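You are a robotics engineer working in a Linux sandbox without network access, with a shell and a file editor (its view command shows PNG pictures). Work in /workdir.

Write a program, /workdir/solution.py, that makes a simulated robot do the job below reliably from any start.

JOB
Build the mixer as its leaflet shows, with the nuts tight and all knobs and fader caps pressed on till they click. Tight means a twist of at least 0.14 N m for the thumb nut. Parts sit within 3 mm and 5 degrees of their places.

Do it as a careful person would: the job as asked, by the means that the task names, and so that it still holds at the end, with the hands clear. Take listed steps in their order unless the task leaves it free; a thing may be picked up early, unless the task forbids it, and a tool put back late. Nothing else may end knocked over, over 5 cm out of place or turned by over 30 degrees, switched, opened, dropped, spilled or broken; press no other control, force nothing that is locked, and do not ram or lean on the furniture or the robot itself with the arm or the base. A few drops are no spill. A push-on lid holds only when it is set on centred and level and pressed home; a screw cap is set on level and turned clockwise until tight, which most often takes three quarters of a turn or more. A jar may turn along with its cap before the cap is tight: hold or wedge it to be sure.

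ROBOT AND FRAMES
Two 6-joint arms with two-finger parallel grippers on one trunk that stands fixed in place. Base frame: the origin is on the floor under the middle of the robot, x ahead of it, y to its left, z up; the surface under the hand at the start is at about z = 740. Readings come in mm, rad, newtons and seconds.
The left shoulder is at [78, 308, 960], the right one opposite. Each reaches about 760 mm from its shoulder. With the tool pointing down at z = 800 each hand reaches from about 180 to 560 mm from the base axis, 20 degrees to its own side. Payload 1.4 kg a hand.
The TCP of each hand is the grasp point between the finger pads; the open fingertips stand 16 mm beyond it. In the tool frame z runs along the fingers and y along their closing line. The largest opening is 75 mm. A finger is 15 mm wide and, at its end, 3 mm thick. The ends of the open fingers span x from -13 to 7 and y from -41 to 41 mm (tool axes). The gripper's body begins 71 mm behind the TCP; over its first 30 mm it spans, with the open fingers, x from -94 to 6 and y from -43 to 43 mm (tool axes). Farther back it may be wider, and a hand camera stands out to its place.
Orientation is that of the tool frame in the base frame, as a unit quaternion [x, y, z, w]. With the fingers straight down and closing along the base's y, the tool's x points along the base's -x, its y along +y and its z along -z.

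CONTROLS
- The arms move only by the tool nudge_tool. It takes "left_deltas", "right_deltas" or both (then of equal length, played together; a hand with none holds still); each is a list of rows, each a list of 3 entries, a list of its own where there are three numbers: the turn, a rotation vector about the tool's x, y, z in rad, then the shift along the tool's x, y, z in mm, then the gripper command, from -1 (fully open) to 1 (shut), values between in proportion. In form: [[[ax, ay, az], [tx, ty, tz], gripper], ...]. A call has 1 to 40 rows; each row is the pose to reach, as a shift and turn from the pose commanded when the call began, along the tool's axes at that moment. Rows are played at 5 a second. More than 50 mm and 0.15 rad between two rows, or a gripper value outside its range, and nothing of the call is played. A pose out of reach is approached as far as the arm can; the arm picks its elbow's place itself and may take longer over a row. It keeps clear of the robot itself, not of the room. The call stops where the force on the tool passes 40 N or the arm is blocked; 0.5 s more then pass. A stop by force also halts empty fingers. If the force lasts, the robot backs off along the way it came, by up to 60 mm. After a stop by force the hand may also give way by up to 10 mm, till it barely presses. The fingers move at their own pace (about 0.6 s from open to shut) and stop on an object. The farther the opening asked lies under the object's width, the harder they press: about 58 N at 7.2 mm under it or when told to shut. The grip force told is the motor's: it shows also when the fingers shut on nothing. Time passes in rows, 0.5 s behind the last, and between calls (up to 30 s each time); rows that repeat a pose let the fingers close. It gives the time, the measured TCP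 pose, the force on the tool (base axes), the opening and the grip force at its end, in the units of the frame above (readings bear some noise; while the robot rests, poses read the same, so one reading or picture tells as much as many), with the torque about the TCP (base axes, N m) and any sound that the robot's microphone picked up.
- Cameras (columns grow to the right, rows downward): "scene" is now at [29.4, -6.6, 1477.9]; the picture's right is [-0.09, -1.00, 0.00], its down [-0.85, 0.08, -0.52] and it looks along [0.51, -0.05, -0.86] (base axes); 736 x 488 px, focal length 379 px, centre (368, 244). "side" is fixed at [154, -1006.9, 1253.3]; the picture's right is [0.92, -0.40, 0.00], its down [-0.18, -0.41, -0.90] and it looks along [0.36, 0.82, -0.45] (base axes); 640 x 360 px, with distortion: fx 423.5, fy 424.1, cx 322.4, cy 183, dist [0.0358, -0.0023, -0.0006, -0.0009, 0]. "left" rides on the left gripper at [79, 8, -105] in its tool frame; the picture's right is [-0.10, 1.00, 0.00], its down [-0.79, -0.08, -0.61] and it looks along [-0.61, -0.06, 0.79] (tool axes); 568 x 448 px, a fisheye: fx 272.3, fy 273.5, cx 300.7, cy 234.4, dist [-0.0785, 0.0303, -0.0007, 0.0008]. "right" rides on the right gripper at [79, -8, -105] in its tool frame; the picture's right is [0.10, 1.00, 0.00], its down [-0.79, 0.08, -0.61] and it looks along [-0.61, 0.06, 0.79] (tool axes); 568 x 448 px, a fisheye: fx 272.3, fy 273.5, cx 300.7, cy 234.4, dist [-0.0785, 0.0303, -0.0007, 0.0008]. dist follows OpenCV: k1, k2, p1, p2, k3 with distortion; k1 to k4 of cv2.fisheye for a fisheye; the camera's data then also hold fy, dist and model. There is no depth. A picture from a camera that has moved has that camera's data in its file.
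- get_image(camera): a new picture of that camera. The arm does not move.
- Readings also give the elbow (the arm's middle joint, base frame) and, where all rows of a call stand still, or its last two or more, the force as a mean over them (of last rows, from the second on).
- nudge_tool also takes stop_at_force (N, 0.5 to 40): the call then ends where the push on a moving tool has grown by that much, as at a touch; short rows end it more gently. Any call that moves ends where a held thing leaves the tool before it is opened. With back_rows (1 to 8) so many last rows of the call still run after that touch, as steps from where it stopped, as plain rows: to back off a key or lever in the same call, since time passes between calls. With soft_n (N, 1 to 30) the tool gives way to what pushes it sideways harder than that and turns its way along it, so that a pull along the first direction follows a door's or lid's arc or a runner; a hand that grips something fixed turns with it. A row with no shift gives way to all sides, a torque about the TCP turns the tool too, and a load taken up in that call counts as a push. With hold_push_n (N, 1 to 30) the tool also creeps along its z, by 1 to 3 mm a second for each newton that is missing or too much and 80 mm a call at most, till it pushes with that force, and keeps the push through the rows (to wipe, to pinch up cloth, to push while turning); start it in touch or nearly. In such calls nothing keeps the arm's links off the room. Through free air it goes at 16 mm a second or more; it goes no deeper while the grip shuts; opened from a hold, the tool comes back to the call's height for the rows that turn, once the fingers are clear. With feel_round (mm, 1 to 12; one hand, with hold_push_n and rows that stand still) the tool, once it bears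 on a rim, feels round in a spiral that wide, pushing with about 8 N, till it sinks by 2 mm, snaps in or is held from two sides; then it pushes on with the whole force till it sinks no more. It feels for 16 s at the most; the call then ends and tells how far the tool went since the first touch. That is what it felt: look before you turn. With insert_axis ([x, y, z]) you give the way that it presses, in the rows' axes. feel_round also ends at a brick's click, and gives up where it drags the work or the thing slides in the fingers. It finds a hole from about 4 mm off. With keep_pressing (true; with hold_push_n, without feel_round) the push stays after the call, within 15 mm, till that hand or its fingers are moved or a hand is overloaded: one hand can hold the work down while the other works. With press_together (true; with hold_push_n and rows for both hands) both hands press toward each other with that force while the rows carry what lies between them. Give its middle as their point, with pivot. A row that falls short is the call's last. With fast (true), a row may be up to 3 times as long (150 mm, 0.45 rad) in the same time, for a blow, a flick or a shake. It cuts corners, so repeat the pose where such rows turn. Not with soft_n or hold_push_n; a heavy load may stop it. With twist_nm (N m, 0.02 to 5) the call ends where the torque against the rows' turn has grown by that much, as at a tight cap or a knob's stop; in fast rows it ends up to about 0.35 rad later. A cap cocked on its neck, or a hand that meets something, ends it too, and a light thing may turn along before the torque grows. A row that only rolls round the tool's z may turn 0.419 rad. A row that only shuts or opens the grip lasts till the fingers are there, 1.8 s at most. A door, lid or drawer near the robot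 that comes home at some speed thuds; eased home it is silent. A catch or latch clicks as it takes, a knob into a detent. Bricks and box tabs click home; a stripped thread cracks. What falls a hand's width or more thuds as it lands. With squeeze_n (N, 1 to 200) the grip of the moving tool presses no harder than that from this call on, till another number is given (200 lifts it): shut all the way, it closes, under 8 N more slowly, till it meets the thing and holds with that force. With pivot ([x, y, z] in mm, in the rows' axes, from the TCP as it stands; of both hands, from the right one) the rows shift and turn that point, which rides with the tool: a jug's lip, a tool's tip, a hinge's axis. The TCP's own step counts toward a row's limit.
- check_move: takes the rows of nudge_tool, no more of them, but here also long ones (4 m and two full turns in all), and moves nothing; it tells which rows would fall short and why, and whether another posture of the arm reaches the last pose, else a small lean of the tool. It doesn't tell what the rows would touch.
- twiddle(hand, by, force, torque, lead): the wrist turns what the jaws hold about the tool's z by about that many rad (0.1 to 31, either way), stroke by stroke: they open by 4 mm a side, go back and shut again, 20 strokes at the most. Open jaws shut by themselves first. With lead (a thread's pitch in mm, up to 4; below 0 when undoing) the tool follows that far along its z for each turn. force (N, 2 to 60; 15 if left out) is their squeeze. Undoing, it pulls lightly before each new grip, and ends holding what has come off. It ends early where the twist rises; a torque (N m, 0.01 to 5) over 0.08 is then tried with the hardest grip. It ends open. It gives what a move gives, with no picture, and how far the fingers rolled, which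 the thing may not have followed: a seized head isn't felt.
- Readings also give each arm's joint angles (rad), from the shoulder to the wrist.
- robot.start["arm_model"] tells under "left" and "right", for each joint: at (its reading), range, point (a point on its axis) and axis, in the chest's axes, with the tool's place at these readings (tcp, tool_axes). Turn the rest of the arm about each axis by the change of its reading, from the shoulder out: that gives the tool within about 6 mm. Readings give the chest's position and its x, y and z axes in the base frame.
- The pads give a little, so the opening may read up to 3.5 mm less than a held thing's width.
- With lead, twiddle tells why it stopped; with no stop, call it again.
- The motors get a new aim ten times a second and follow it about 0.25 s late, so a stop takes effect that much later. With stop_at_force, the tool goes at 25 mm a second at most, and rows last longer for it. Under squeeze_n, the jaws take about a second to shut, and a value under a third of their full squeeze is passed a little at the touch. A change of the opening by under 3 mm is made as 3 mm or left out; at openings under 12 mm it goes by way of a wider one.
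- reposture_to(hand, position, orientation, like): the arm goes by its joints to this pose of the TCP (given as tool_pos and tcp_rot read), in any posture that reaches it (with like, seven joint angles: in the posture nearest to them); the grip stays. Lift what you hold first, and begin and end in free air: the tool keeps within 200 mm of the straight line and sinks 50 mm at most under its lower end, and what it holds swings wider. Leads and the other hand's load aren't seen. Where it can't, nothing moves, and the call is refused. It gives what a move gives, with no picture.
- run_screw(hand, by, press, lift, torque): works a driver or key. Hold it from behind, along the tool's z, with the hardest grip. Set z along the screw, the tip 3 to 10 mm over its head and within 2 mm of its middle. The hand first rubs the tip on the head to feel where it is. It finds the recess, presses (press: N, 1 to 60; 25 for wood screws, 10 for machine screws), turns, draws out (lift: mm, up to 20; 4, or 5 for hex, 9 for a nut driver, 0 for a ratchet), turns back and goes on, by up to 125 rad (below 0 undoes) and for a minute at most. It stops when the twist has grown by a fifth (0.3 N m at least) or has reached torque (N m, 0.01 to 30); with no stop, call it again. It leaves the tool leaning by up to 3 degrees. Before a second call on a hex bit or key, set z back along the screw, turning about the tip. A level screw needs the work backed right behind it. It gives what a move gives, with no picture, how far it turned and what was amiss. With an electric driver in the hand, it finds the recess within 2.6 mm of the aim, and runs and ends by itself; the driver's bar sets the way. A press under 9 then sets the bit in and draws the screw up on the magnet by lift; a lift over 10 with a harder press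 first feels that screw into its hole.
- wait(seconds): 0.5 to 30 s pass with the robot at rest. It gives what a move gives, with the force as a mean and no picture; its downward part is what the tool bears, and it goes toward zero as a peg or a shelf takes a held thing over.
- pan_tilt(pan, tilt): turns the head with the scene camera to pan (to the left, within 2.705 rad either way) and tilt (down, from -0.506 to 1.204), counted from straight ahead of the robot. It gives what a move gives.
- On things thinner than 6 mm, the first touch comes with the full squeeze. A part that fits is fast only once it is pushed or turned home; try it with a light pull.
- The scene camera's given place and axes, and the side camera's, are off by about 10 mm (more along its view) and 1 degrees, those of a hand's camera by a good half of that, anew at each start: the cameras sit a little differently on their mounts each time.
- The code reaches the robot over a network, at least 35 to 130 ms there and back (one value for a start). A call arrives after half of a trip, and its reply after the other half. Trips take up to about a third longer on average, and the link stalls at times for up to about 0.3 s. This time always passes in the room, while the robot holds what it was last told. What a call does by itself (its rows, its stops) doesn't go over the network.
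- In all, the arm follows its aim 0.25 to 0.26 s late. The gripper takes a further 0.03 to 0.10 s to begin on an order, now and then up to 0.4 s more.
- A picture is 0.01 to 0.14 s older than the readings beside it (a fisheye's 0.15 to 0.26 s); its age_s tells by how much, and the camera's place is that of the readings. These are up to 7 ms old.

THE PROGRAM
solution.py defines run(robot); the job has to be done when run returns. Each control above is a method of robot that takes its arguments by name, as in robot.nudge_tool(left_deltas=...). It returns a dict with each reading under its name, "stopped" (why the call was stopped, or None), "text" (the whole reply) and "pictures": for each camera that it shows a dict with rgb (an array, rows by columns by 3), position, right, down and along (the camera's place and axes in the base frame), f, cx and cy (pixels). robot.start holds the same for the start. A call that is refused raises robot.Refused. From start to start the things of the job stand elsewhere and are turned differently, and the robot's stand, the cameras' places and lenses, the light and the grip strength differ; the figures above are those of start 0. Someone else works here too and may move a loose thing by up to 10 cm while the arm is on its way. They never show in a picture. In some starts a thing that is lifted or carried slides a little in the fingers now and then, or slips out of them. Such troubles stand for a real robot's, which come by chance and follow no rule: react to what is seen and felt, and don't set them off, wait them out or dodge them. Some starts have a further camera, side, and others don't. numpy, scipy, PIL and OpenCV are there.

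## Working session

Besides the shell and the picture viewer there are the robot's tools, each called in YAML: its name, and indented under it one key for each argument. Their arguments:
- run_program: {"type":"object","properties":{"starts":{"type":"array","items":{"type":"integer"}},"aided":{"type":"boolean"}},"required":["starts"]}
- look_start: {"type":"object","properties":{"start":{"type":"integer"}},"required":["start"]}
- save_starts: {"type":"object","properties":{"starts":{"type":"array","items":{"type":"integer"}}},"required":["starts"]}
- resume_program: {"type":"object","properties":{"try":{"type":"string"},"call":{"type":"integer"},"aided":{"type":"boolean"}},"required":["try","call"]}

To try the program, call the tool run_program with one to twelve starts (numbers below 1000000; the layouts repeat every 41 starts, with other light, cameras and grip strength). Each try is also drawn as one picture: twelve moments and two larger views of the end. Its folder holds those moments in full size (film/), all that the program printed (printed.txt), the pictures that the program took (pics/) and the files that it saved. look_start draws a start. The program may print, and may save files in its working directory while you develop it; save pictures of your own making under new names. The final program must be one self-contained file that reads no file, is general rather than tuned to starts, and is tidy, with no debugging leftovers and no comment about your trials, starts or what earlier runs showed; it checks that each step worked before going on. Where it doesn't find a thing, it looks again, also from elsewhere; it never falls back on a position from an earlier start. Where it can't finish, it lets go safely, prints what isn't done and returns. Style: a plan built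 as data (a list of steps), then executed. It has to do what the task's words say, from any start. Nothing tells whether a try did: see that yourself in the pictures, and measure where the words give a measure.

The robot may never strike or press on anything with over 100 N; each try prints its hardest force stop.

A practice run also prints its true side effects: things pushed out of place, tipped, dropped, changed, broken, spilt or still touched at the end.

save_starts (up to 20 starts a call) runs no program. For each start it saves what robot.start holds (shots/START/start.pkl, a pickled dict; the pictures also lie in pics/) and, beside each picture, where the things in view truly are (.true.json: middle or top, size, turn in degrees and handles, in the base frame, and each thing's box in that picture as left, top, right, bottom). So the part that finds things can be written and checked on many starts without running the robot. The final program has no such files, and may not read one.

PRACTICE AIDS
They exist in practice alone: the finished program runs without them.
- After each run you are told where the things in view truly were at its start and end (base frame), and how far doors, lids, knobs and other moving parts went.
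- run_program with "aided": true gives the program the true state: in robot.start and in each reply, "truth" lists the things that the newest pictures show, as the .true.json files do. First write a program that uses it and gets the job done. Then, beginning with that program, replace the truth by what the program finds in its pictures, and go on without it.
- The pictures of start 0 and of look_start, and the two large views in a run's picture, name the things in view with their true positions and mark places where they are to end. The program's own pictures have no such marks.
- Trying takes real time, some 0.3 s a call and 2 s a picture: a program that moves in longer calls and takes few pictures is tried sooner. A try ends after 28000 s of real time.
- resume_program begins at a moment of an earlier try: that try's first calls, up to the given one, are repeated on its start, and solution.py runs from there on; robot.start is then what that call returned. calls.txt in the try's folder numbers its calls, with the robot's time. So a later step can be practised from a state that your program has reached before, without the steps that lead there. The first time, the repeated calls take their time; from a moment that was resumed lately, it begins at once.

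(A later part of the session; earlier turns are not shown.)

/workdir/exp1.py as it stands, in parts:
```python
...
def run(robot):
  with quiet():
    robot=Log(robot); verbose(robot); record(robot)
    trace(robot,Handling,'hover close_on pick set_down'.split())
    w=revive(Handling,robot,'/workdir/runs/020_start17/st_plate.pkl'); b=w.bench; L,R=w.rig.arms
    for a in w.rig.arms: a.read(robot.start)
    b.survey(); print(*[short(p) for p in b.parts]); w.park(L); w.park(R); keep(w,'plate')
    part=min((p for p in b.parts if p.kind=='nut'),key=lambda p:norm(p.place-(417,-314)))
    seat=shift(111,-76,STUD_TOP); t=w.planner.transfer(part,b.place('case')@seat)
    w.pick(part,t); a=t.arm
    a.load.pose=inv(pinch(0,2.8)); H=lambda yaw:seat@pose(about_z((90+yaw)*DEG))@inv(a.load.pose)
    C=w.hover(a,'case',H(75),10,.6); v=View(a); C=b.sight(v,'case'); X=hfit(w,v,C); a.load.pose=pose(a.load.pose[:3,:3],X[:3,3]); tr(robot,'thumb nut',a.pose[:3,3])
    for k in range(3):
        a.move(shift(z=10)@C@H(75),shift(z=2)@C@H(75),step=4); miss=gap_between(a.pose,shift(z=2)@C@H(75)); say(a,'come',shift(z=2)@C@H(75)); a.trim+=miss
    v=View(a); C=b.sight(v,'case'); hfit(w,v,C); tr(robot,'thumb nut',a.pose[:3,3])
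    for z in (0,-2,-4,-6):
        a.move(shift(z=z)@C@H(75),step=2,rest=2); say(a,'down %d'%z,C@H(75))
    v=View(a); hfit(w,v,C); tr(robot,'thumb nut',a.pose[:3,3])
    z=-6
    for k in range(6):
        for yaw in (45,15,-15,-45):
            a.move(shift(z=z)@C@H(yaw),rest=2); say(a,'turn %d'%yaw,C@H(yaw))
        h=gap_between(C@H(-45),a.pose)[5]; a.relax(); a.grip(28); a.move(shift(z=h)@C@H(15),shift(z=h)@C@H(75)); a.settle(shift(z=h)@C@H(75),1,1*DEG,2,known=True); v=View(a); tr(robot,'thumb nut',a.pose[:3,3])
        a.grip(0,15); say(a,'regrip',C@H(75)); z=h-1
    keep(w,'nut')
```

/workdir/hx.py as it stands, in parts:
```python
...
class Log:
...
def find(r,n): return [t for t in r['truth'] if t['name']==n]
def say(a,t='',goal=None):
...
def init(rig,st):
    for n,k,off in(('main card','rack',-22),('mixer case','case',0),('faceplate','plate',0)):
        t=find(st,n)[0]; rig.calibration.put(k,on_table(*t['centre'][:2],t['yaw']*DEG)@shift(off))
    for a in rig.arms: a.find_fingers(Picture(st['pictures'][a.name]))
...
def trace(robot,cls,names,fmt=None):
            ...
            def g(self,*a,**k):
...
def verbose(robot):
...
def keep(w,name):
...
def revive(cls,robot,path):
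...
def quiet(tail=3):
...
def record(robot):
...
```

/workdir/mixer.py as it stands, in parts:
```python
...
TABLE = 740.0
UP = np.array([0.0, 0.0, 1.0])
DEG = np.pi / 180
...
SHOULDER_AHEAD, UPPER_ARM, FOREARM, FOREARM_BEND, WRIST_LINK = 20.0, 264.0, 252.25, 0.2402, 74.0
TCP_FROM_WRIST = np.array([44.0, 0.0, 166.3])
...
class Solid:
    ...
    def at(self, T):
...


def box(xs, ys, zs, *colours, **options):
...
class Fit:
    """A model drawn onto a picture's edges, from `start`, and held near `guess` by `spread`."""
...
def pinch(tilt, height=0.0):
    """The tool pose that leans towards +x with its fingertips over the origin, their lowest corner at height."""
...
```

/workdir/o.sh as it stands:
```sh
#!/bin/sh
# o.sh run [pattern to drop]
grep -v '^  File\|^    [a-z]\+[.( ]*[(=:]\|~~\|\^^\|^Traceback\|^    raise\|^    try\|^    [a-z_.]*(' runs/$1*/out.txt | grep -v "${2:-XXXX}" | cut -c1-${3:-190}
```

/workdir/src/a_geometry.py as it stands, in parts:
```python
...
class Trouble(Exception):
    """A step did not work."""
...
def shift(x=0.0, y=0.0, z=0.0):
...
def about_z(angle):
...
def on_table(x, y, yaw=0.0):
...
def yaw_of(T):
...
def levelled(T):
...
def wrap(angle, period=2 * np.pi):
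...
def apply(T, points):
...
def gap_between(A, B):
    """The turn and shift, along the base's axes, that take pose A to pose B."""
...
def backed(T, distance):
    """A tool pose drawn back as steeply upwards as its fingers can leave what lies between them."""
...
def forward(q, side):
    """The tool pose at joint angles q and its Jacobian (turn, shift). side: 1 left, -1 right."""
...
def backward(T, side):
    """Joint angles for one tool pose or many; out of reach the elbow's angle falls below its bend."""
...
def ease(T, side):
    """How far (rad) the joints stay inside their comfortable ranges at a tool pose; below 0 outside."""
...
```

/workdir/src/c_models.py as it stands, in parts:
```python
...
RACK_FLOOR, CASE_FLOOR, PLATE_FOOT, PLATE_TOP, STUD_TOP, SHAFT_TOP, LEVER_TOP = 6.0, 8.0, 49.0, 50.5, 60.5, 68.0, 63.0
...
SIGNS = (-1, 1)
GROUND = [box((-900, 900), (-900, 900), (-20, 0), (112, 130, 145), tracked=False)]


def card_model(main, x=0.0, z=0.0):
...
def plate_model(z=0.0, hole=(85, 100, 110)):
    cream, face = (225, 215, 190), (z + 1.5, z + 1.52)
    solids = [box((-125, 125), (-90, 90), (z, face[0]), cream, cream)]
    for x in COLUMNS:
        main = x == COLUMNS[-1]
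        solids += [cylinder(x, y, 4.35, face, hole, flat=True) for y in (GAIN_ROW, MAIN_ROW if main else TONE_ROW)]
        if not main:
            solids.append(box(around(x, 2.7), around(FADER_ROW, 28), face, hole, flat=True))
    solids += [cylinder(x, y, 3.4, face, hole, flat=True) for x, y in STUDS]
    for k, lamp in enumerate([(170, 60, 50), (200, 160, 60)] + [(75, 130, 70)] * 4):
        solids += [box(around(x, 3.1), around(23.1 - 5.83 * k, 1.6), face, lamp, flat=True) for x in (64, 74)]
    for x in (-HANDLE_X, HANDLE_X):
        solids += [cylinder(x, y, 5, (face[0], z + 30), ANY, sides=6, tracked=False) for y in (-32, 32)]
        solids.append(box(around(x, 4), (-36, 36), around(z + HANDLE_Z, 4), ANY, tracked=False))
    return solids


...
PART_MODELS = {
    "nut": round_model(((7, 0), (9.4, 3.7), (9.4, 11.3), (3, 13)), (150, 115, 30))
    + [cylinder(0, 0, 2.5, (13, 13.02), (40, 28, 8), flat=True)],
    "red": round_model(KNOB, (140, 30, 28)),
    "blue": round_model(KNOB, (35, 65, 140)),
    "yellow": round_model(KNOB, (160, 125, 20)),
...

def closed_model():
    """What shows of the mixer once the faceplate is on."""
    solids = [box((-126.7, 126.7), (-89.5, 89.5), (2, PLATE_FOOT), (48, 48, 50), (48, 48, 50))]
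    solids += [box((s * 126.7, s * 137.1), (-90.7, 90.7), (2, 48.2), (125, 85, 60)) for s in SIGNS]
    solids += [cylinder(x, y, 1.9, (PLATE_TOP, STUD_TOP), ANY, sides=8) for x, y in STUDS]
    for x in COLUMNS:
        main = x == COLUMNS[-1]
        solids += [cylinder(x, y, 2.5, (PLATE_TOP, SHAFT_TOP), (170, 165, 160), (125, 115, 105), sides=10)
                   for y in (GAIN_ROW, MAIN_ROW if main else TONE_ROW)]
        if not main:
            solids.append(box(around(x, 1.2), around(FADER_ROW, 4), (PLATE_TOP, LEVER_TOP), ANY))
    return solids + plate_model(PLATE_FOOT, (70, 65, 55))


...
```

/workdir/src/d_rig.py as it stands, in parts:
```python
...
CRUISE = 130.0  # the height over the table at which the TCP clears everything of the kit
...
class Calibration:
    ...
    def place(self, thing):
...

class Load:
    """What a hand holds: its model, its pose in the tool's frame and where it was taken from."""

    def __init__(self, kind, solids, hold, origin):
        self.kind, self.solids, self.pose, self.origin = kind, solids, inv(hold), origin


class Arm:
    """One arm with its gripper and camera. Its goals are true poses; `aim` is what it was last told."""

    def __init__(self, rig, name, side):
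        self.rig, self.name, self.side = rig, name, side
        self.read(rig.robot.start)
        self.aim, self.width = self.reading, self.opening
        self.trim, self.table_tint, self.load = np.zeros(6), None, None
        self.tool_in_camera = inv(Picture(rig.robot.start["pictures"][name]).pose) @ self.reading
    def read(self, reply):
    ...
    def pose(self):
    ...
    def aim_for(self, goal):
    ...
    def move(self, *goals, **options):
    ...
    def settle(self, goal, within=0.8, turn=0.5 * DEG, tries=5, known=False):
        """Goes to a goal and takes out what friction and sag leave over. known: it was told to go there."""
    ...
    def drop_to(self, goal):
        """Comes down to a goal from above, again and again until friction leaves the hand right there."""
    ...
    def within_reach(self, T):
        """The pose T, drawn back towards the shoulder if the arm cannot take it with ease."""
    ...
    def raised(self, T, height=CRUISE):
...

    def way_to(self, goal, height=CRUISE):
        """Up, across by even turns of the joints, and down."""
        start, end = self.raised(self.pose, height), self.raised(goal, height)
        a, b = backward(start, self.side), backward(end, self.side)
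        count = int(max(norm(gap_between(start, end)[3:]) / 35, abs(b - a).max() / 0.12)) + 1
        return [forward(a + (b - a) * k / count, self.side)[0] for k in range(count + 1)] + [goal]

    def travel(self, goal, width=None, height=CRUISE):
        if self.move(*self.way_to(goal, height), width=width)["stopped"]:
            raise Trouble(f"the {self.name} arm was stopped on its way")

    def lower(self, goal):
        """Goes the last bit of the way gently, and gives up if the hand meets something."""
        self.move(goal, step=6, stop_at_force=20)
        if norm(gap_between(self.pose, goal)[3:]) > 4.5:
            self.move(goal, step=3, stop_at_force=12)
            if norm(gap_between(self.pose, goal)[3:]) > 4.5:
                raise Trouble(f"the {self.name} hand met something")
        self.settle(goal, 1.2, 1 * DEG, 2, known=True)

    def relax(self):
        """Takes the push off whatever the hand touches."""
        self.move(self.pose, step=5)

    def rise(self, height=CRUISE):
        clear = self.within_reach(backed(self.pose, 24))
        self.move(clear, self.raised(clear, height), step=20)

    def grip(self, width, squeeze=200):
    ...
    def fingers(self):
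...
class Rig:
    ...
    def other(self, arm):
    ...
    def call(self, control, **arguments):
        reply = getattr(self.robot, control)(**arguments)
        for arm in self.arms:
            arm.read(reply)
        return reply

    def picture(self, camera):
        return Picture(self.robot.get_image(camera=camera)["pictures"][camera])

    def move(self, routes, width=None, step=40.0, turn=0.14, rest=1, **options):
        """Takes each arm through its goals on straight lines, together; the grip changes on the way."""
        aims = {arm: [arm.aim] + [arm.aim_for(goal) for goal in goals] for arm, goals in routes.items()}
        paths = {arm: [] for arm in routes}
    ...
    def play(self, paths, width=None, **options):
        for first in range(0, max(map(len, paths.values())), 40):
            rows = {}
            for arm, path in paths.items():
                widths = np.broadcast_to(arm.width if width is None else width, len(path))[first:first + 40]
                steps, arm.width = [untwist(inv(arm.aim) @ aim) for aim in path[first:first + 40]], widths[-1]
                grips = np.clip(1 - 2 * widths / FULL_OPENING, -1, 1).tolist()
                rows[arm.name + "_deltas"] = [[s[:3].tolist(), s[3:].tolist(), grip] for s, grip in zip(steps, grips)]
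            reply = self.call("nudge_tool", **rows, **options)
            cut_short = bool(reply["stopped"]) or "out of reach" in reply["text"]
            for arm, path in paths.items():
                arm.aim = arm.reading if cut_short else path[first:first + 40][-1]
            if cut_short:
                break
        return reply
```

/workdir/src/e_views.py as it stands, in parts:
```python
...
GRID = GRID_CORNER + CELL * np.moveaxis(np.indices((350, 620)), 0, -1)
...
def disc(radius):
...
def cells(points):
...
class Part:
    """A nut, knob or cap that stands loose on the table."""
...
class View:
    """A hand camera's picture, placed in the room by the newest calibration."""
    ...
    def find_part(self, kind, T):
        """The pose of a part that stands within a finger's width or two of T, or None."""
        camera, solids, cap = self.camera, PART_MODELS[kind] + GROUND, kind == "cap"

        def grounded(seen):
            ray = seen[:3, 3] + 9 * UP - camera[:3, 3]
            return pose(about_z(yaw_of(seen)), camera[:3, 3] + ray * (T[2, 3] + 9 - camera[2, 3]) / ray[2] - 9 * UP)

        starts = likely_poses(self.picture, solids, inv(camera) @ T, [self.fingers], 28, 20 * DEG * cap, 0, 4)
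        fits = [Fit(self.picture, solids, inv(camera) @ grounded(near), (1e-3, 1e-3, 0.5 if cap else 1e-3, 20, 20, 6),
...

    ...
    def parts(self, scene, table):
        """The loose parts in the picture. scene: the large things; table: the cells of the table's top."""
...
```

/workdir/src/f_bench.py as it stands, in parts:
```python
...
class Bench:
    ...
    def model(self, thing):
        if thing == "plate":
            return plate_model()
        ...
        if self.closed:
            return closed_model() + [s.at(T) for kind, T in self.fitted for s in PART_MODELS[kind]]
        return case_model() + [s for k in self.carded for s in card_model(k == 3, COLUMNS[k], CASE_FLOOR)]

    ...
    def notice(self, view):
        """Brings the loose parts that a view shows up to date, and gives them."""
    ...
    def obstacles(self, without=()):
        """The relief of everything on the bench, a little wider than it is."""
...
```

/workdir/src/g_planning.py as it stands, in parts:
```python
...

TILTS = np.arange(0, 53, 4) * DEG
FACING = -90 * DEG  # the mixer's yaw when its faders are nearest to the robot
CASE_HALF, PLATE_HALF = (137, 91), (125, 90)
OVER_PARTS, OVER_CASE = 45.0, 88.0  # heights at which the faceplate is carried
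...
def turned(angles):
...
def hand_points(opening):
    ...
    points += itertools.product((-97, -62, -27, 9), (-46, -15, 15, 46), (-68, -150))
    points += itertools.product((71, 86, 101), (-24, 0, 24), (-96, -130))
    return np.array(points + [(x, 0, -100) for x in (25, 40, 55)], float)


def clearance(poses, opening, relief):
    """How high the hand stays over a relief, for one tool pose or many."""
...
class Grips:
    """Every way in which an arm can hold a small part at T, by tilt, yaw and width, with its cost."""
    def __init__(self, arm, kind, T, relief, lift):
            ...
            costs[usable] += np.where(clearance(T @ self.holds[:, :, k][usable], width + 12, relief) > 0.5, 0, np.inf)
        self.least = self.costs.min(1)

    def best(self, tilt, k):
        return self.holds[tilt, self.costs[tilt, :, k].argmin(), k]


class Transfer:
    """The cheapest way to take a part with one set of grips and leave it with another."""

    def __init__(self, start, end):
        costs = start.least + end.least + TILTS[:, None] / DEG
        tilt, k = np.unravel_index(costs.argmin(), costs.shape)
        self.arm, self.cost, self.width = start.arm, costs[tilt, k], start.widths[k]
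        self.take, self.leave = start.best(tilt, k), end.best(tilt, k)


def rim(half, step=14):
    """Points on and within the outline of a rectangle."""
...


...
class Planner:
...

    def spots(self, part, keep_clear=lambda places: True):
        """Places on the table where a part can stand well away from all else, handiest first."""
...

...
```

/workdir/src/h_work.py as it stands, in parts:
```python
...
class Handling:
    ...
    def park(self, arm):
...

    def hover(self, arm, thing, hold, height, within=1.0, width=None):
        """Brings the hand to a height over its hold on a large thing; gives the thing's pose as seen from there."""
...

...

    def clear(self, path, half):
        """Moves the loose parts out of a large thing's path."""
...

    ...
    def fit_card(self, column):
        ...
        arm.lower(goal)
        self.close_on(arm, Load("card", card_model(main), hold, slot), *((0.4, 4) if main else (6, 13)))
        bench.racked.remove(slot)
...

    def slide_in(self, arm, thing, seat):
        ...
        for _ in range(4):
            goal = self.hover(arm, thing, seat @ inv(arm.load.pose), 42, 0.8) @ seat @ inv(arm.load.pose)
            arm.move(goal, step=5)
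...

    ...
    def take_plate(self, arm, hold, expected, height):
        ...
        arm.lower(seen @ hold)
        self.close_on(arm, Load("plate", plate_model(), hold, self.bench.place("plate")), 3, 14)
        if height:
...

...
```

```bash
cd /workdir; grep -o '"stopped": "[^"]*"' runs/020_start10/log.jsonl | sort | uniq -c; python3 - <<'E'
def sub(f,a,b):
    s=open(f).read(); assert s.count(a)==1,(f,a,s.count(a)); open(f,'w').write(s.replace(a,b))
def cut(f,a,b,new):
    s=open(f).read(); i=s.index(a); j=s.index(b,i) if b else len(s); open(f,'w').write(s[:i]+new+s[j:])
# ---- models
sub('src/c_models.py','''GROUND = [box((-900, 900), (-900, 900), (-20, 0), (112, 130, 145), tracked=False)]
''','''CREAM = (225, 215, 190)
GROUND = [box((-900, 900), (-900, 900), (-20, 0), (112, 130, 145), tracked=False)]
PLATE_GROUND = [box((-900, 900), (-900, 900), (-20, 0), CREAM, tracked=False)]
''')
sub('src/c_models.py','''    cream, face = (225, 215, 190), (z + 1.5, z + 1.52)
    solids = [box((-125, 125), (-90, 90), (z, face[0]), cream, cream)]''','''    face = (z + 1.5, z + 1.52)
    solids = [box((-125, 125), (-90, 90), (z, face[0]), CREAM, CREAM)]''')
sub('src/c_models.py','''def closed_model():''','''class Seat:
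    """The place of a nut, knob or cap on the mixer, and the pin (stud, shaft or lever) that takes it."""

    def __init__(self, kind, x, y):
        foot, top = {"nut": (PLATE_TOP, STUD_TOP), "cap": (52.5, LEVER_TOP)}.get(kind, (52.0, SHAFT_TOP))
        self.kind, self.home, self.top = kind, shift(x, y, foot), shift(x, y, top)


def closed_model():''')
# ---- rig
cut('src/d_rig.py','class Load:','class Arm:','''class Load:
    """What a hand holds: its model, its pose in the tool's frame and the range of its width in the fingers."""

    def __init__(self, kind, solids, hold, least, most):
        self.kind, self.solids, self.pose, self.least, self.most = kind, solids, inv(hold), least, most


''')
cut('src/d_rig.py','    def way_to(','    def travel(','''    def way_to(self, goal, height=CRUISE, step=35):
        """Up, across by even turns of the joints, and down."""
        start, end = self.raised(self.pose, height), self.raised(goal, height)
        a, b = backward(start, self.side), backward(end, self.side)
        count = int(max(norm(gap_between(start, end)[3:]) / step, abs(b - a).max() / 0.12)) + 1
        return [forward(a + (b - a) * k / count, self.side)[0] for k in range(count + 1)] + [goal]

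    def follow(self, way, width=None, **options):
        if self.move(*way, width=width, **options)["stopped"]:
            raise Trouble(f"the {self.name} arm was stopped on its way")

''')
cut('src/d_rig.py','    def travel(','    def lower(','''    def travel(self, goal, width=None):
        self.follow(self.way_to(goal), width)

''')
cut('src/d_rig.py','    def relax(','    def rise(','''    def relax(self):
        """Takes the push off whatever the hand touches; the arm springs back by about 0.3 mm a newton."""
        for _ in range(3):
            self.move(shift(z=0.5 + 0.3 * max(self.force[2], 0)) @ self.pose, step=4, rest=2)
            if self.force[2] < 6:
                break

''')
sub('src/d_rig.py','''            arm.read(reply)
        return reply
''','''            arm.read(reply)
        return reply

    def check_loads(self, reply):
        for arm in self.arms:
            if arm.load and (arm.opening < arm.load.least or "left the tool" in (reply["stopped"] or "")):
                lost, arm.load = arm.load, None
                raise Trouble(f"the {lost.kind} slipped out of the {arm.name} hand")
''')
sub('src/d_rig.py','''            cut_short = bool(reply["stopped"]) or "out of reach" in reply["text"]
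            for arm, path in paths.items():
                arm.aim = arm.reading if cut_short else path[first:first + 40][-1]
            if cut_short:
                break
''','''            if "out of reach" in reply["text"]:
                reply["stopped"] = reply["stopped"] or "out of reach"
            for arm, path in paths.items():
                arm.aim = arm.reading if reply["stopped"] else path[first:first + 40][-1]
            self.check_loads(reply)
            if reply["stopped"]:
                break
''')
# ---- views
sub('src/e_views.py','''        camera, solids, cap = self.camera, PART_MODELS[kind] + GROUND, kind == "cap"
''','''        camera, cap = self.camera, kind == "cap"
        solids = PART_MODELS[kind] + (GROUND if T[2, 3] < TABLE + 30 else PLATE_GROUND)
''')
# ---- bench
sub('src/f_bench.py','''[s.at(T) for kind, T in self.fitted for s in PART_MODELS[kind]]''','''[s.at(seat.home) for seat in self.fitted for s in PART_MODELS[seat.kind]]''')
# ---- planning
sub('src/g_planning.py','TILTS = np.arange(0, 53, 4) * DEG\n','TILTS = np.arange(0, 53, 4) * DEG\nSTEEPEST_FIT = 33 * DEG  # a hand that leans more cannot see whether a part is over its pin\n')
sub('src/g_planning.py','''    points += itertools.product((71, 86, 101), (-24, 0, 24), (-96, -130))
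''','''    points += [(x, y, z) for x, z in ((66, -115), (80, -104), (93, -94), (112, -119)) for y in (-24, 0, 24)]
''')
cut('src/g_planning.py','        self.least = self.costs.min(1)','class Transfer:','''
    def best(self, tilt, k):
        return self.holds[tilt, self.costs[tilt, :, k].argmin(), k]

    def room(self):
        """For each grip on a round part, how far (rad) the hand can turn clockwise from it."""
        usable = np.isfinite(self.costs)
        steps = np.logical_and.accumulate([np.roll(usable, k, 1) for k in range(usable.shape[1])]).sum(0)
        return np.maximum(steps - 1, 0) * 2 * np.pi / usable.shape[1]


''')
sub('src/g_planning.py','start.least + end.least +','start.costs.min(1) + end.costs.min(1) +')
cut('src/g_planning.py','def rim(','def rim(','''class Strokes:
    """The tool poses, in the case's frame, of a clockwise stroke that turns a nut from a given hold on."""

    def __init__(self, seat, hold, span):
        wrist = norm(apply(hold, -TCP_FROM_WRIST - WRIST_LINK * UP)[:2])
        count = int(span / (0.3 * np.sqrt(44 / max(wrist, 44)))) + 1
        self.span, self.seconds_per_turn = span, (0.4 * count + 2.5) * 2 * np.pi / max(span, 0.01)
        self.holds = seat @ turned(np.linspace(0, -span, count + 1)) @ hold


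''')
sub('src/g_planning.py','''    def spots(self''','''    def seat_grips(self, arm, seat, relief):
        """The grips with which an arm can put a part on its seat and, if it is a nut, begin to turn it."""
        grips = Grips(arm, seat.kind, self.bench.place("case") @ seat.home, relief, 30)
        if seat.kind == "nut":
            grips.costs = np.where(grips.room() > 0.7, grips.costs - 5 * np.minimum(grips.room(), 2), np.inf)
        grips.costs[TILTS > STEEPEST_FIT] = np.inf
        return grips

    def fitting(self, seat):
        """The loose part that is easiest to put on a seat, and its transfer."""
        ends = [self.seat_grips(arm, seat, self.bench.obstacles()) for arm in self.arms]
        options = [(part, Transfer(Grips(end.arm, part.kind, part.pose, self.bench.obstacles([part]), 8), end))
                   for part in self.bench.parts if part.kind == seat.kind for end in ends]
        if not options:
            raise Trouble(f"no {seat.kind} part is to be seen")
        return min(options, key=lambda option: option[1].cost)

    def strokes(self, seat):
        """The arm and the strokes that run a nut down soonest."""
        relief, options = self.bench.obstacles(), []
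        relief[norm(GRID - (self.bench.place("case") @ seat.home)[:2, 3], axis=-1) < 16] = PLATE_TOP
        for arm in self.arms:
            grips = Grips(arm, "nut", self.bench.place("case") @ seat.home, relief, 30)
            for holds, room in zip(grips.holds, grips.room()):
                options.append((arm, Strokes(seat.home, holds[room.argmax(), 0], room.max())))
        arm, strokes = min(options, key=lambda option: option[1].seconds_per_turn)
        if strokes.span < 0.5:
            raise Trouble("there is no room to turn the nut")
        return arm, strokes

    def low_way(self, arm, goal):
        """The way on which a hand takes its part to a goal no higher than it must, so that a slip does little harm."""
        way, relief = np.array(arm.way_to(goal, 0, 18)[:-1]), self.bench.obstacles()
        feet = (way @ arm.load.pose)[:, :3, 3]
        below = np.maximum(cv2.dilate(relief, disc(22))[cells(feet)], 18)
        lifts = 8 - np.minimum(feet[:, 2] - TABLE - below, clearance(way, arm.opening, cv2.dilate(relief, disc(6))))
        heights = np.minimum(way[:, 2, 3] - TABLE + np.maximum(lifts, 0), CRUISE)
        heights = np.lib.stride_tricks.sliding_window_view(np.pad(heights, 1), 3).max(1)
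        return [arm.raised(T, height) for T, height in zip(way, heights)] + [goal]

    def spots(self''')
# ---- handling
cut('src/h_work.py','    def hover(','    def clear(','''    def carry(self, arm, goal):
        arm.follow(self.planner.low_way(arm, goal), step=20)

    def hover(self, arm, thing, place, height, within=1.0, width=None):
        """Brings a hand, or what it holds, over a place on a large thing; gives the thing's pose as seen from there."""
        def over(T, height):
            return backed(T @ place @ (inv(arm.load.pose) if arm.load else np.eye(4)), height)

        if arm.load and arm.load.kind in PART_MODELS:
            self.carry(arm, arm.within_reach(over(self.bench.place(thing), height + 10)))
        else:
            arm.travel(arm.raised(over(self.bench.place(thing), 0)), width)
        for _ in range(6):
            view = View(arm)
            seen = self.bench.sight(view, thing)
            if arm.load:
                self.refit(view, thing, seen, arm.load.pose)
            goal = over(seen, height)
            miss = gap_between(arm.pose, goal)
            if norm(miss[3:]) < within + 1 and norm(miss[:3]) < 1.5 * DEG:
                return seen
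            if ease(goal, arm.side) < -0.15:
                raise Trouble(f"the {thing} is out of reach")
            if norm(miss[3:5]) > 12:
                arm.travel(goal)
            arm.settle(goal, within, 1 * DEG, 3, known=norm(miss[3:5]) > 12)
        raise Trouble(f"the hand does not come to rest over the {thing}")

    def refit(self, view, thing, seen, guess):
        """Measures how a card or part sits in the fingers. A part's height is taken from the guess."""
        arm, load = view.arm, view.arm.load
        spread = (0.05, 0.01, 0.01, 1, 4, 4) if load.kind == "card" else (0.01, 0.01, 0.02, 3, 3, 0.2)
        behind = [view.fingers, (self.bench.model(thing) + GROUND, inv(view.camera) @ seen)]
        fit = Fit(view.picture, load.solids, arm.tool_in_camera @ guess, spread, behind, reaches=(8, 5, 3, 2, 2), spacing=2.0)
        load.pose = inv(arm.tool_in_camera) @ fit.pose if fit.quality > 0.45 else guess
        return fit

    def close_on(self, arm, load):
        arm.grip(0)
        if not load.least < arm.opening < load.most:
            raise Trouble(f"the fingers missed the {load.kind}")
        arm.load = load

    def let_go(self, arm, width):
        arm.relax()
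        arm.load = None
        arm.grip(width)
        arm.rise()

    def pick(self, part, transfer):
        """Takes a loose part off the table or the faceplate."""
        arm, bench = transfer.arm, self.bench
        self.park(self.rig.other(arm))
        before = part.pose
        for aside in ((0, 0, 45), (-20, 50, 85), (-20, -50, 85)):
            arm.travel(arm.within_reach(shift(*aside) @ before @ transfer.take), transfer.width + 12)
            view = View(arm)
            if before[2, 3] > TABLE + 30:
                on_case = inv(bench.place("case")) @ before
                part.pose = levelled(bench.sight(view, "case") @ on_case)
            else:
                bench.notice(view)
            found = view.find_part(part.kind, part.pose)
            if found is not None:
                break
        else:
            raise Trouble(f"the {part.kind} part is not where it was")
        yaw = wrap(yaw_of(found) - yaw_of(before), np.pi) if part.kind == "cap" else 0.0
        part.pose = pose(about_z(yaw_of(before) + yaw), found[:3, 3])
        over = arm.within_reach(shift(z=17) @ part.pose @ transfer.take)
        arm.move(arm.within_reach(shift(z=aside[2]) @ part.pose @ transfer.take), over)
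        arm.settle(over, 1.5, 1.5 * DEG, 3, known=True)
        arm.lower(part.pose @ transfer.take)
        self.close_on(arm, Load(part.kind, PART_MODELS[part.kind], transfer.leave, transfer.width - 4.5, transfer.width + 3))
        bench.parts.remove(part)

    def set_down(self, arm, spot):
        """Stands the part in a hand on the table or the faceplate."""
        goal, kind = spot @ inv(arm.load.pose), arm.load.kind
        self.carry(arm, arm.within_reach(shift(z=14) @ goal))
        arm.settle(shift(z=5) @ goal, 2, 1 * DEG, 2)
        arm.move(shift(z=-3) @ goal, step=3)
        self.let_go(arm, arm.opening + 14)
        self.bench.parts.append(Part(kind, spot))

''')
sub('src/h_work.py','''Load("card", card_model(main), hold, slot), *((0.4, 4) if main else (6, 13)))''','''Load("card", card_model(main), hold, *((0.4, 4) if main else (6, 13))))''')
sub('src/h_work.py','''self.hover(arm, thing, seat @ inv(arm.load.pose), 42, 0.8)''','''self.hover(arm, thing, seat, 42, 0.8)''')
sub('src/h_work.py','''Load("plate", plate_model(), hold, self.bench.place("plate")), 3, 14)''','''Load("plate", plate_model(), hold, 3, 14))''')
open('src/i_parts.py','w').write('''# ---------------------------------------------------------------- nuts, knobs and caps

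HANDOVER = shift(0, -68, PLATE_TOP)  # a free spot on the faceplate that both hands reach
SEARCH = [(0, 0), (1.5, 0), (-1.5, 0), (0, 1.3), (0, -1.3), (3, 0), (-3, 0), (1.5, 1.5), (-1.5, -1.5), (1.5, -1.5), (-1.5, 1.5)]
TURNING_SQUEEZE = 15.0


class Assembly(Handling):
    """Puts the small parts on the closed mixer."""

    def fetch(self, seat):
        """Takes a part in a grip that suits its seat, by way of the hand-over spot if need be; gives the arm."""
        for _ in range(3):
            part, transfer = self.planner.fitting(seat)
            if np.isfinite(transfer.cost):
                self.pick(part, transfer)
                return transfer.arm
            spot = self.bench.place("case") @ HANDOVER
            options = [(part, self.planner.transfer(part, spot)) for part in self.bench.parts if part.kind == seat.kind]
            part, transfer = min(options, key=lambda option: option[1].cost)
            if not np.isfinite(transfer.cost):
                break
            self.pick(part, transfer)
            self.set_down(transfer.arm, spot)
        raise Trouble(f"the {seat.kind} part is out of reach")

    def touch(self, arm, goal):
        """Lowers a hand through a goal until it bears lightly on something; gives its height over the goal."""
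        arm.drop_to(shift(z=4) @ goal)
        for depth in (8, 13):
            arm.move(shift(z=-depth) @ goal, step=2.1, rest=2)
            height = gap_between(goal, arm.pose)[5]
            if height > 3 - depth:
                break
        return height

    def thread(self, arm, seat):
        """Slips the part in a hand over its pin; gives the case's pose.

        A first touch beside the hole tells how high the part sits in the fingers, which the camera alone cannot.
        """
        case = self.hover(arm, "case", seat.top, 12, 2.0)
        self.touch(arm, case @ seat.top @ inv(arm.load.pose) @ shift(y=4.5))
        view = View(arm)
        seen = view.camera @ self.bench.fit(view, "case", case, 8).pose
        part, eye = inv(seen) @ view.tool @ arm.load.pose, (inv(seen) @ view.camera)[:3, 3]
        sight = part[:3, 3] + 8 * UP - eye
        part = shift(*sight * (seat.top[2, 3] - part[2, 3]) / sight[2]) @ part
        self.refit(view, "case", seen, inv(view.tool) @ seen @ part)
        goal = case @ seat.top @ inv(arm.load.pose)
        blocked, across = gap_between(goal, arm.pose)[5], goal[:3, 1]
        for ahead, aside in SEARCH:
            if self.touch(arm, shift(*(ahead * np.cross(across, UP) + aside * across)) @ goal) < blocked - 2.2:
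                return case
        raise Trouble(f"the {seat.kind} part does not go over its pin")

    def press_home(self, arm, home):
        """Presses the part in a hand down, harder and harder, until it clicks."""
        for depth in range(8, 50, 4):
            reply = arm.move(shift(z=-depth) @ home, step=2.1, rest=2)
            if reply.get("heard") or reply["stopped"] or arm.force[2] > 33:
                break
        return bool(reply.get("heard"))

    def stroke(self, arm, poses, squeeze, push=0.0, **options):
        """Opens the fingers, turns back, grips the nut and turns it through the poses."""
        aims = [arm.aim_for(T) for T in poses]
        reached = int(np.argmin([norm(gap_between(arm.aim, aim)[:3]) for aim in aims]))
        back = [arm.aim] + aims[reached::-1] + aims[:1]
        ahead = [aims[0]] + [shift(z=-push) @ aim for aim in aims[1:] + aims[-1:]]
        return self.rig.play({arm: back + ahead}, [32] * len(back) + [0] * len(ahead), fast=True, squeeze_n=squeeze, **options)
''')
E
sh mk.sh; cat mk.sh; python3 -c "import mixer"
```

```text
      1 "stopped": "stopped in row 15 (left hand): the force on the tool passed its limit at 40 N (the readings are from after the stop); the commanded pose is now the measured one"
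      1 "stopped": "stopped in row 19 (left hand): the force on the tool passed its limit at 41 N (the readings are from after the stop); the commanded pose is now the measured one"
      1 "stopped": "stopped in row 6 (left hand): the force on the tool passed its limit at 40 N (the readings are from after the stop); the commanded pose is now the measured one"
cat /workdir/src/[a-z]_*.py > /workdir/mixer.py
```

```bash
cd /workdir; grep -oh '"stopped": "[^"]*"' runs/*/log.jsonl | sed 's/[0-9.]\+/N/g' | sort | uniq -c | cut -c1-260; grep -l "left the tool" runs/*/*.txt runs/*/log.jsonl
cat > solution.py <<'E'
import sys; sys.path.insert(0,'/workdir')
from hx import *
def tr(robot,name,p):
    ts=find(robot.last,name); t=min(ts,key=lambda t:norm(np.subtract(t['centre'][:2],p[:2]))); c=find(robot.last,'mixer case')[0]
    return 'truth %s yaw %d tilt %d z%s case %s %d'%(apply(inv(on_table(*c['centre'][:2],c['yaw']*DEG)),t['centre']).round(1),t['yaw'],t['tilt'],t['foot_top_z'],c['centre'][:2],c['yaw'])
def run(robot):
  with quiet():
    robot=Log(robot); verbose(robot); record(robot)
    trace(robot,Handling,'hover close_on pick set_down'.split()); trace(robot,Assembly,'touch thread press_home fetch'.split())
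    w=revive(Assembly,robot,'/workdir/runs/021_start17/st_nut.pkl'); b=w.bench; L,R=w.rig.arms; a=R; a.load=None
    b.low=cv2.morphologyEx(b.low.astype(np.uint8), cv2.MORPH_CLOSE, disc(10)) > 0
    for x in w.rig.arms: x.read(robot.start)
    seat=Seat('nut',111,-76); b.fitted.append(seat)
    a.grip(32); a.rise()
    a,st=w.planner.strokes(seat); print('strokes',a.name,st.span/DEG,len(st.holds),np.arccos(-st.holds[0,2,2])/DEG,st.seconds_per_turn)
    def begin(st):
        C=w.hover(a,'case',shift(z=1.5)@st.holds[0],18,1.,32); P=shift(z=1.5)@C@st.holds; a.lower(P[0]); return P
    def stroke(P,sq,**k):
        r=w.stroke(a,P,sq,**k); g=gap_between(P[-1],a.pose)
        print('#%d t%.0f sq%d'%(robot.n,r['time'],sq),k,'e',g[3:].round(1),(g[:3]/DEG).round(1),'F',a.force,'T',a.torque,'op',a.opening,'gf',r['right_gripper_force'],tr(robot,'thumb nut',a.pose[:3,3]))
        return find(robot.last,'thumb nut')
    P=begin(st)
    for k in range(6): stroke(P,15)
    a.relax(); a.grip(32); a.rise()
    st=Strokes(seat.home,pose(about_z(150*DEG))@pinch(24*DEG,2.8),120*DEG); print(len(st.holds)); P=begin(st)
    z=lambda:min(find(robot.last,'thumb nut'),key=lambda t:norm(np.subtract(t['centre'][:2],(399,-112))))
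    n=0
    for k in range(26):
        y=z()['yaw']; stroke(P,8); n+=abs(wrap((z()['yaw']-y)*DEG))<60*DEG
        if n==2: break
    View(a); keep(w,'tight')
    for sq in (8,12,12,15,15,20,20): stroke(P[:7],sq)
    for sq,tw in ((25,.2),(25,.3),(200,.3),(200,.5)):
        a.grip(32); a.move(*P[:7][::-1][-int(norm(gap_between(a.aim,a.aim_for(P[0]))[:3])/.17)-1:]); a.grip(0,sq); say(a,'gripped')
        r=a.move(*P[1:7],turn=.05,twist_nm=tw); say(a,'sq %d tw %.1f'%(sq,tw),P[0]); print(tr(robot,'thumb nut',a.pose[:3,3]))
    a.relax(); a.grip(32); a.rise(); View(a)
    for seat in (Seat('red',23,52),Seat('cap',23,-38),Seat('blue',-23,14),Seat('black',69,-36)):
        a=w.fetch(seat); C=w.thread(a,seat); say(a,'threaded',C@seat.top@inv(a.load.pose)); G=C@seat.top@inv(a.load.pose); ac=G[:3,1]; ah=np.cross(ac,UP)
        if seat.kind in('red','cap'):
            for d in (ah,-ah,ac,-ac):
                for s in (1,1.5,2,2.5,3,4):
                    a.move(shift(z=4)@a.pose,step=4); a.move(shift(z=12)@a.pose,step=4); h=w.touch(a,shift(*s*d)@G); print('   off',(s*d).round(1),gap_between(G,a.pose)[3:].round(1),a.force)
                    if h>-2.5: break
            a.move(shift(z=12)@a.pose,step=4); w.touch(a,G)
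        for depth in range(4,50,4):
            r=a.move(shift(z=-depth)@C@seat.home@inv(a.load.pose),step=2.1,rest=2); say(a,'press %d'%depth,G)
            if r.get('heard') or r['stopped'] or a.force[2]>33: break
        a.relax(); say(a,'relaxed',G); View(a); w.let_go(a,a.opening+12); b.fitted.append(seat); View(a)
        if seat.kind in('red','blue'): print(tr(robot,seat.kind+' knob',a.pose[:3,3]))
    keep(w,'knob')
E
```

```text
      1 "stopped": "stopped (right hand): the force on the tool passed its limit at N N (the readings are from after the stop); the commanded pose is now the measured one"
      1 "stopped": "stopped in row N (left hand): the force on the tool changed by as much as was asked; the commanded pose now lies on the row's line, as far along as the tool got"
     26 "stopped": "stopped in row N (left hand): the force on the tool passed its limit at N N (the readings are from after the stop); the commanded pose is now the measured one"
      1 "stopped": "stopped in row N (left hand): the held thing left the tool; the commanded pose is now the measured one"
      1 "stopped": "stopped in row N (right hand): the force on the tool passed its limit at N N (the readings are from after the stop); the commanded pose is now the measured one"
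      2 "stopped": "the arm has no room for the strokes"
runs/019_start10/out.txt
runs/019_start10/log.jsonl
```

resume_program:
  try: "021_start17"
  call: 373
  aided: true

```text
start 17: the program ran to its end; ended at 647 s after 28 calls; force stops 0; side effects: mx nut2 is still touched; picture: runs/024_start17/film.png
truly, at the start (base frame, mm): mixer case middle [559.0, 60.0, 770.0], turned -91.0 degrees; channel card middle [546.0, 378.0, 776.0], turned -92.0 degrees; channel card middle [542.0, 246.0, 776.0], turned -92.0 degrees; channel card middle [544.0, 334.0, 776.0], turned -92.0 degrees; main card middle [543.0, 290.0, 776.0], turned -92.0 degrees; faceplate middle [632.0, -354.0, 758.0], turned -172.0 degrees; thumb nut middle [389.0, 369.0, 746.0], turned -126.0 degrees; thumb nut middle [570.0, 433.0, 746.0], turned -171.0 degrees; thumb nut middle [417.0, -314.0, 746.0], turned 88.0 degrees; thumb nut middle [460.0, -378.0, 746.0], turned 3.0 degrees; red knob middle [627.0, 451.0, 749.0], turned -26.0 degrees; red knob middle [423.0, 148.0, 749.0], turned 76.0 degrees; red knob middle [421.0, -84.0, 749.0], turned 105.0 degrees; blue knob middle [425.0, 84.0, 749.0], turned 39.0 degrees; blue knob middle [645.0, -167.0, 749.0], turned -52.0 degrees; blue knob middle [384.0, -98.0, 749.0], turned -172.0 degrees
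truly, at the end (base frame, mm): mixer case middle [464.0, 6.0, 770.0], turned -85.0 degrees; channel card middle [458.0, 74.0, 778.0], turned -85.0 degrees; channel card middle [466.0, -17.0, 778.0], turned -85.0 degrees; channel card middle [462.0, 29.0, 778.0], turned -84.0 degrees; main card middle [471.0, -63.0, 778.0], turned -84.0 degrees; faceplate middle [464.0, 6.0, 808.0], turned -85.0 degrees; thumb nut middle [389.0, 369.0, 746.0], turned -126.0 degrees; thumb nut middle [570.0, 433.0, 746.0], turned -171.0 degrees; thumb nut middle [399.0, -112.0, 799.0], turned 168.0 degrees; thumb nut middle [460.0, -378.0, 746.0], turned 3.0 degrees; red knob middle [627.0, 451.0, 749.0], turned -26.0 degrees; red knob middle [388.0, 276.0, 749.0], turned 150.0 degrees; red knob middle [391.0, -187.0, 749.0], turned 45.0 degrees; blue knob middle [417.0, 320.0, 749.0], turned 114.0 degrees; blue knob middle [645.0, -167.0, 749.0], turned -52.0 degrees; blue knob middle [479.0, -190.0, 749.0], turned 173.0 degrees
Refused: row 2 steps farther than a row can; nothing moved
```

```bash
cd /workdir; ./o.sh 024 'see ' 230
```

```text
strokes right 224.99999999999997 15 3.99999999999995 12.960000000000004
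[2-7] hover R(op32.3) case (110.9,-76.1,71.3;-135.0) 18 1.00 32 -> (445.5,8.0,739.9;-84.6)
#10 t575 sq15 {} e [-0.2  0.2 -1.4] [ 0.  -0.2 -0.1] F [-2.4 -0.5  0.2] T [0.03 0.03 0.02] op 17.3 gf 13.1 truth [111.9 -75.   62. ] yaw -17 tilt 0 z[796.0, 809.0] case [464.0, 6.0] -85
#11 t584 sq15 {} e [-0.3  0.2 -1.6] [ 0.  -0.2  0.5] F [-1.6 -1.4 -1.3] T [ 0.02 -0.02  0.07] op 17.3 gf 14.5 truth [111.9 -75.   62. ] yaw 119 tilt 0 z[795.0, 808.0] case [464.0, 6.0] -85
#12 t592 sq15 {} e [-0.1  0.4 -1.7] [-0.2  0.   0.2] F [4.2 2.1 0. ] T [ 0.01 -0.03  0.06] op 17.3 gf 12.9 truth [111.9 -75.   61. ] yaw -107 tilt 0 z[795.0, 808.0] case [464.0, 6.0] -85
#13 t600 sq15 {} e [ 0.  -0.4 -1.3] [-0.5 -0.1  0.2] F [ 0.2 -0.7 -1.2] T [ 0.09 -0.03  0.04] op 17.3 gf 14.5 truth [111.9 -75.   61. ] yaw 28 tilt 0 z[794.0, 807.0] case [464.0, 6.0] -85
#14 t609 sq15 {} e [ 0.1  0.1 -1.5] [-0.4 -0.2  0.2] F [ 0.7  0.8 -0.6] T [ 0.05 -0.09  0.02] op 17.3 gf 13.8 truth [111.9 -75.   60. ] yaw 164 tilt 0 z[793.0, 806.0] case [464.0, 6.0] -85
#15 t617 sq15 {} e [ 0.3  0.1 -1.5] [-0.2 -0.5  0. ] F [ 2.6  2.  -0.2] T [-0.08  0.04  0.06] op 17.3 gf 13.4 truth [111.9 -75.   59. ] yaw -62 tilt 0 z[793.0, 806.0] case [464.0, 6.0] -85
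10
[18-22] hover R(op32.3) case (115.3,-78.5,72.3;150.0) 18 1.00 32 -> (444.5,6.8,740.3;-84.5)
#24 t634 sq8 {} e [-0.3  2.9 -1.1] [ 0.7 -0.1  0.1] F [-0.5  0.1  1. ] T [0.04 0.09 0.06] op 17.3 gf 9.0 truth [111.9 -75.   59. ] yaw -167 tilt 0 z[793.0, 806.0] case [464.0, 6.0] -85
#25 t641 sq8 {} e [ 0.6  1.4 -0.7] [ 0.2 -0.5 -0.1] F [-3.3 -2.3  0.3] T [ 0.01 -0.01  0.02] op 18.7 gf 8.8 truth [111.9 -75.   59. ] yaw 175 tilt 0 z[792.0, 805.0] case [464.0, 6.0] -85
#26 t647 sq8 {} e [ 0.8  1.3 -0.8] [ 0.3 -0.2  0.3] F [-5.2 -3.7 -0.5] T [ 0.11 -0.06  0.06] op 18.7 gf 9.3 truth [111.9 -75.   59. ] yaw 168 tilt 0 z[792.0, 805.0] case [464.0, 6.0] -85
KEEP tight 27
    for sq in (8,12,12,15,15,20,20): stroke(P[:7],sq)
    return self.rig.play({arm: back + ahead}, [32] * len(back) + [0] * len(ahead), fast=True, squeeze_n=squeeze, **options)
    return self._answer()
Refused: row 2 steps farther than a row can; nothing moved
```

```bash
cd /workdir; python3 - <<'E'
s=open('solution.py').read()
a=s.index("    w=revive"); b=s.index("    a.relax(); a.grip(32); a.rise(); View(a)")
s=s[:a]+'''    w=revive(Assembly,robot,'/workdir/runs/024_start17/st_tight.pkl'); b=w.bench; L,R=w.rig.arms; a=R
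    for x in w.rig.arms: x.read(robot.start)
    seat=b.fitted[0]; st=Strokes(seat.home,pose(about_z(150*DEG))@pinch(24*DEG,2.8),120*DEG); P=shift(z=1.5)@b.sight(View(a),'case')@st.holds
    def stroke(P,sq,**k):
        r=w.stroke(a,P,sq,**k); g=gap_between(P[-1],a.pose)
        print('#%d t%.0f sq%d'%(robot.n,r['time'],sq),k,'e',g[3:].round(1),(g[:3]/DEG).round(1),'F',a.force,'T',a.torque,'op',a.opening,'gf',r['right_gripper_force'],tr(robot,'thumb nut',a.pose[:3,3]))
    for sq in (12,12,15,15): stroke(P,sq)
    for sq,tw in ((15,.1),(15,.15),(15,.2),(25,.2),(25,.3),(25,2),(200,.3),(200,.5),(200,.8),(200,2)):
        a.grip(32); k=int(np.argmin([norm(gap_between(a.pose,p)[:3]) for p in P])); a.move(*P[k::-1]); a.grip(0,sq); say(a,'gripped')
        r=a.move(*P[1:5],turn=.05,twist_nm=tw); say(a,'sq %d tw %.2f'%(sq,tw),P[0]); print(tr(robot,'thumb nut',a.pose[:3,3]))
'''+s[b:]
open('solution.py','w').write(s)
E
tail -3 runs/024_start17/calls.txt
```

```text
398 640.9 s nudge_tool
399 647.2 s nudge_tool
400 647.3 s get_image
```

resume_program:
  try: "024_start17"
  call: 400
  aided: true

```text
start 17: the program ran to its end; ended at 1121 s after 258 calls; force stops 0; side effects: none; picture: runs/025_start17/film.png
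truly, at the start (base frame, mm): mixer case middle [559.0, 60.0, 770.0], turned -91.0 degrees; channel card middle [546.0, 378.0, 776.0], turned -92.0 degrees; channel card middle [542.0, 246.0, 776.0], turned -92.0 degrees; channel card middle [544.0, 334.0, 776.0], turned -92.0 degrees; main card middle [543.0, 290.0, 776.0], turned -92.0 degrees; faceplate middle [632.0, -354.0, 758.0], turned -172.0 degrees; thumb nut middle [389.0, 369.0, 746.0], turned -126.0 degrees; thumb nut middle [570.0, 433.0, 746.0], turned -171.0 degrees; thumb nut middle [417.0, -314.0, 746.0], turned 88.0 degrees; thumb nut middle [460.0, -378.0, 746.0], turned 3.0 degrees; red knob middle [627.0, 451.0, 749.0], turned -26.0 degrees; red knob middle [423.0, 148.0, 749.0], turned 76.0 degrees; red knob middle [421.0, -84.0, 749.0], turned 105.0 degrees; blue knob middle [425.0, 84.0, 749.0], turned 39.0 degrees; blue knob middle [645.0, -167.0, 749.0], turned -52.0 degrees; blue knob middle [384.0, -98.0, 749.0], turned -172.0 degrees
truly, at the end (base frame, mm): mixer case middle [464.0, 6.0, 770.0], turned -85.0 degrees; channel card middle [458.0, 75.0, 778.0], turned -85.0 degrees; channel card middle [466.0, -17.0, 778.0], turned -85.0 degrees; channel card middle [462.0, 29.0, 778.0], turned -85.0 degrees; main card middle [470.0, -63.0, 778.0], turned -85.0 degrees; faceplate middle [464.0, 7.0, 808.0], turned -85.0 degrees; thumb nut middle [389.0, 369.0, 746.0], turned -126.0 degrees; thumb nut middle [570.0, 433.0, 746.0], turned -171.0 degrees; thumb nut middle [398.0, -111.0, 799.0], turned 137.0 degrees; thumb nut middle [460.0, -378.0, 746.0], turned 3.0 degrees; red knob middle [627.0, 451.0, 749.0], turned -26.0 degrees; red knob middle [388.0, 276.0, 749.0], turned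 150.0 degrees; red knob middle [531.0, 0.0, 801.0], turned 119.0 degrees; blue knob middle [476.0, 30.0, 803.0], turned 149.0 degrees; blue knob middle [645.0, -167.0, 749.0], turned -52.0 degrees; blue knob middle [479.0, -190.0, 749.0], turned 173.0 degrees
press 12 r #252 p [416.6 -64.  811.7] e [ -1.8  -1.8 -16.8] [ 0.1 -0.  -0.1] F [ 3.1  1.8 19.3] T [-0.06  0.09 -0.02] op 27.2  heard: snap
relaxed r #253 p [417.  -64.3 815.9] e [ -1.5  -2.  -12.6] [ 0.2 -0.2 -0.1] F [3.4 3.1 0.2] T [-0.03 -0.02  0.  ] op 27.2
KEEP knob 258
```

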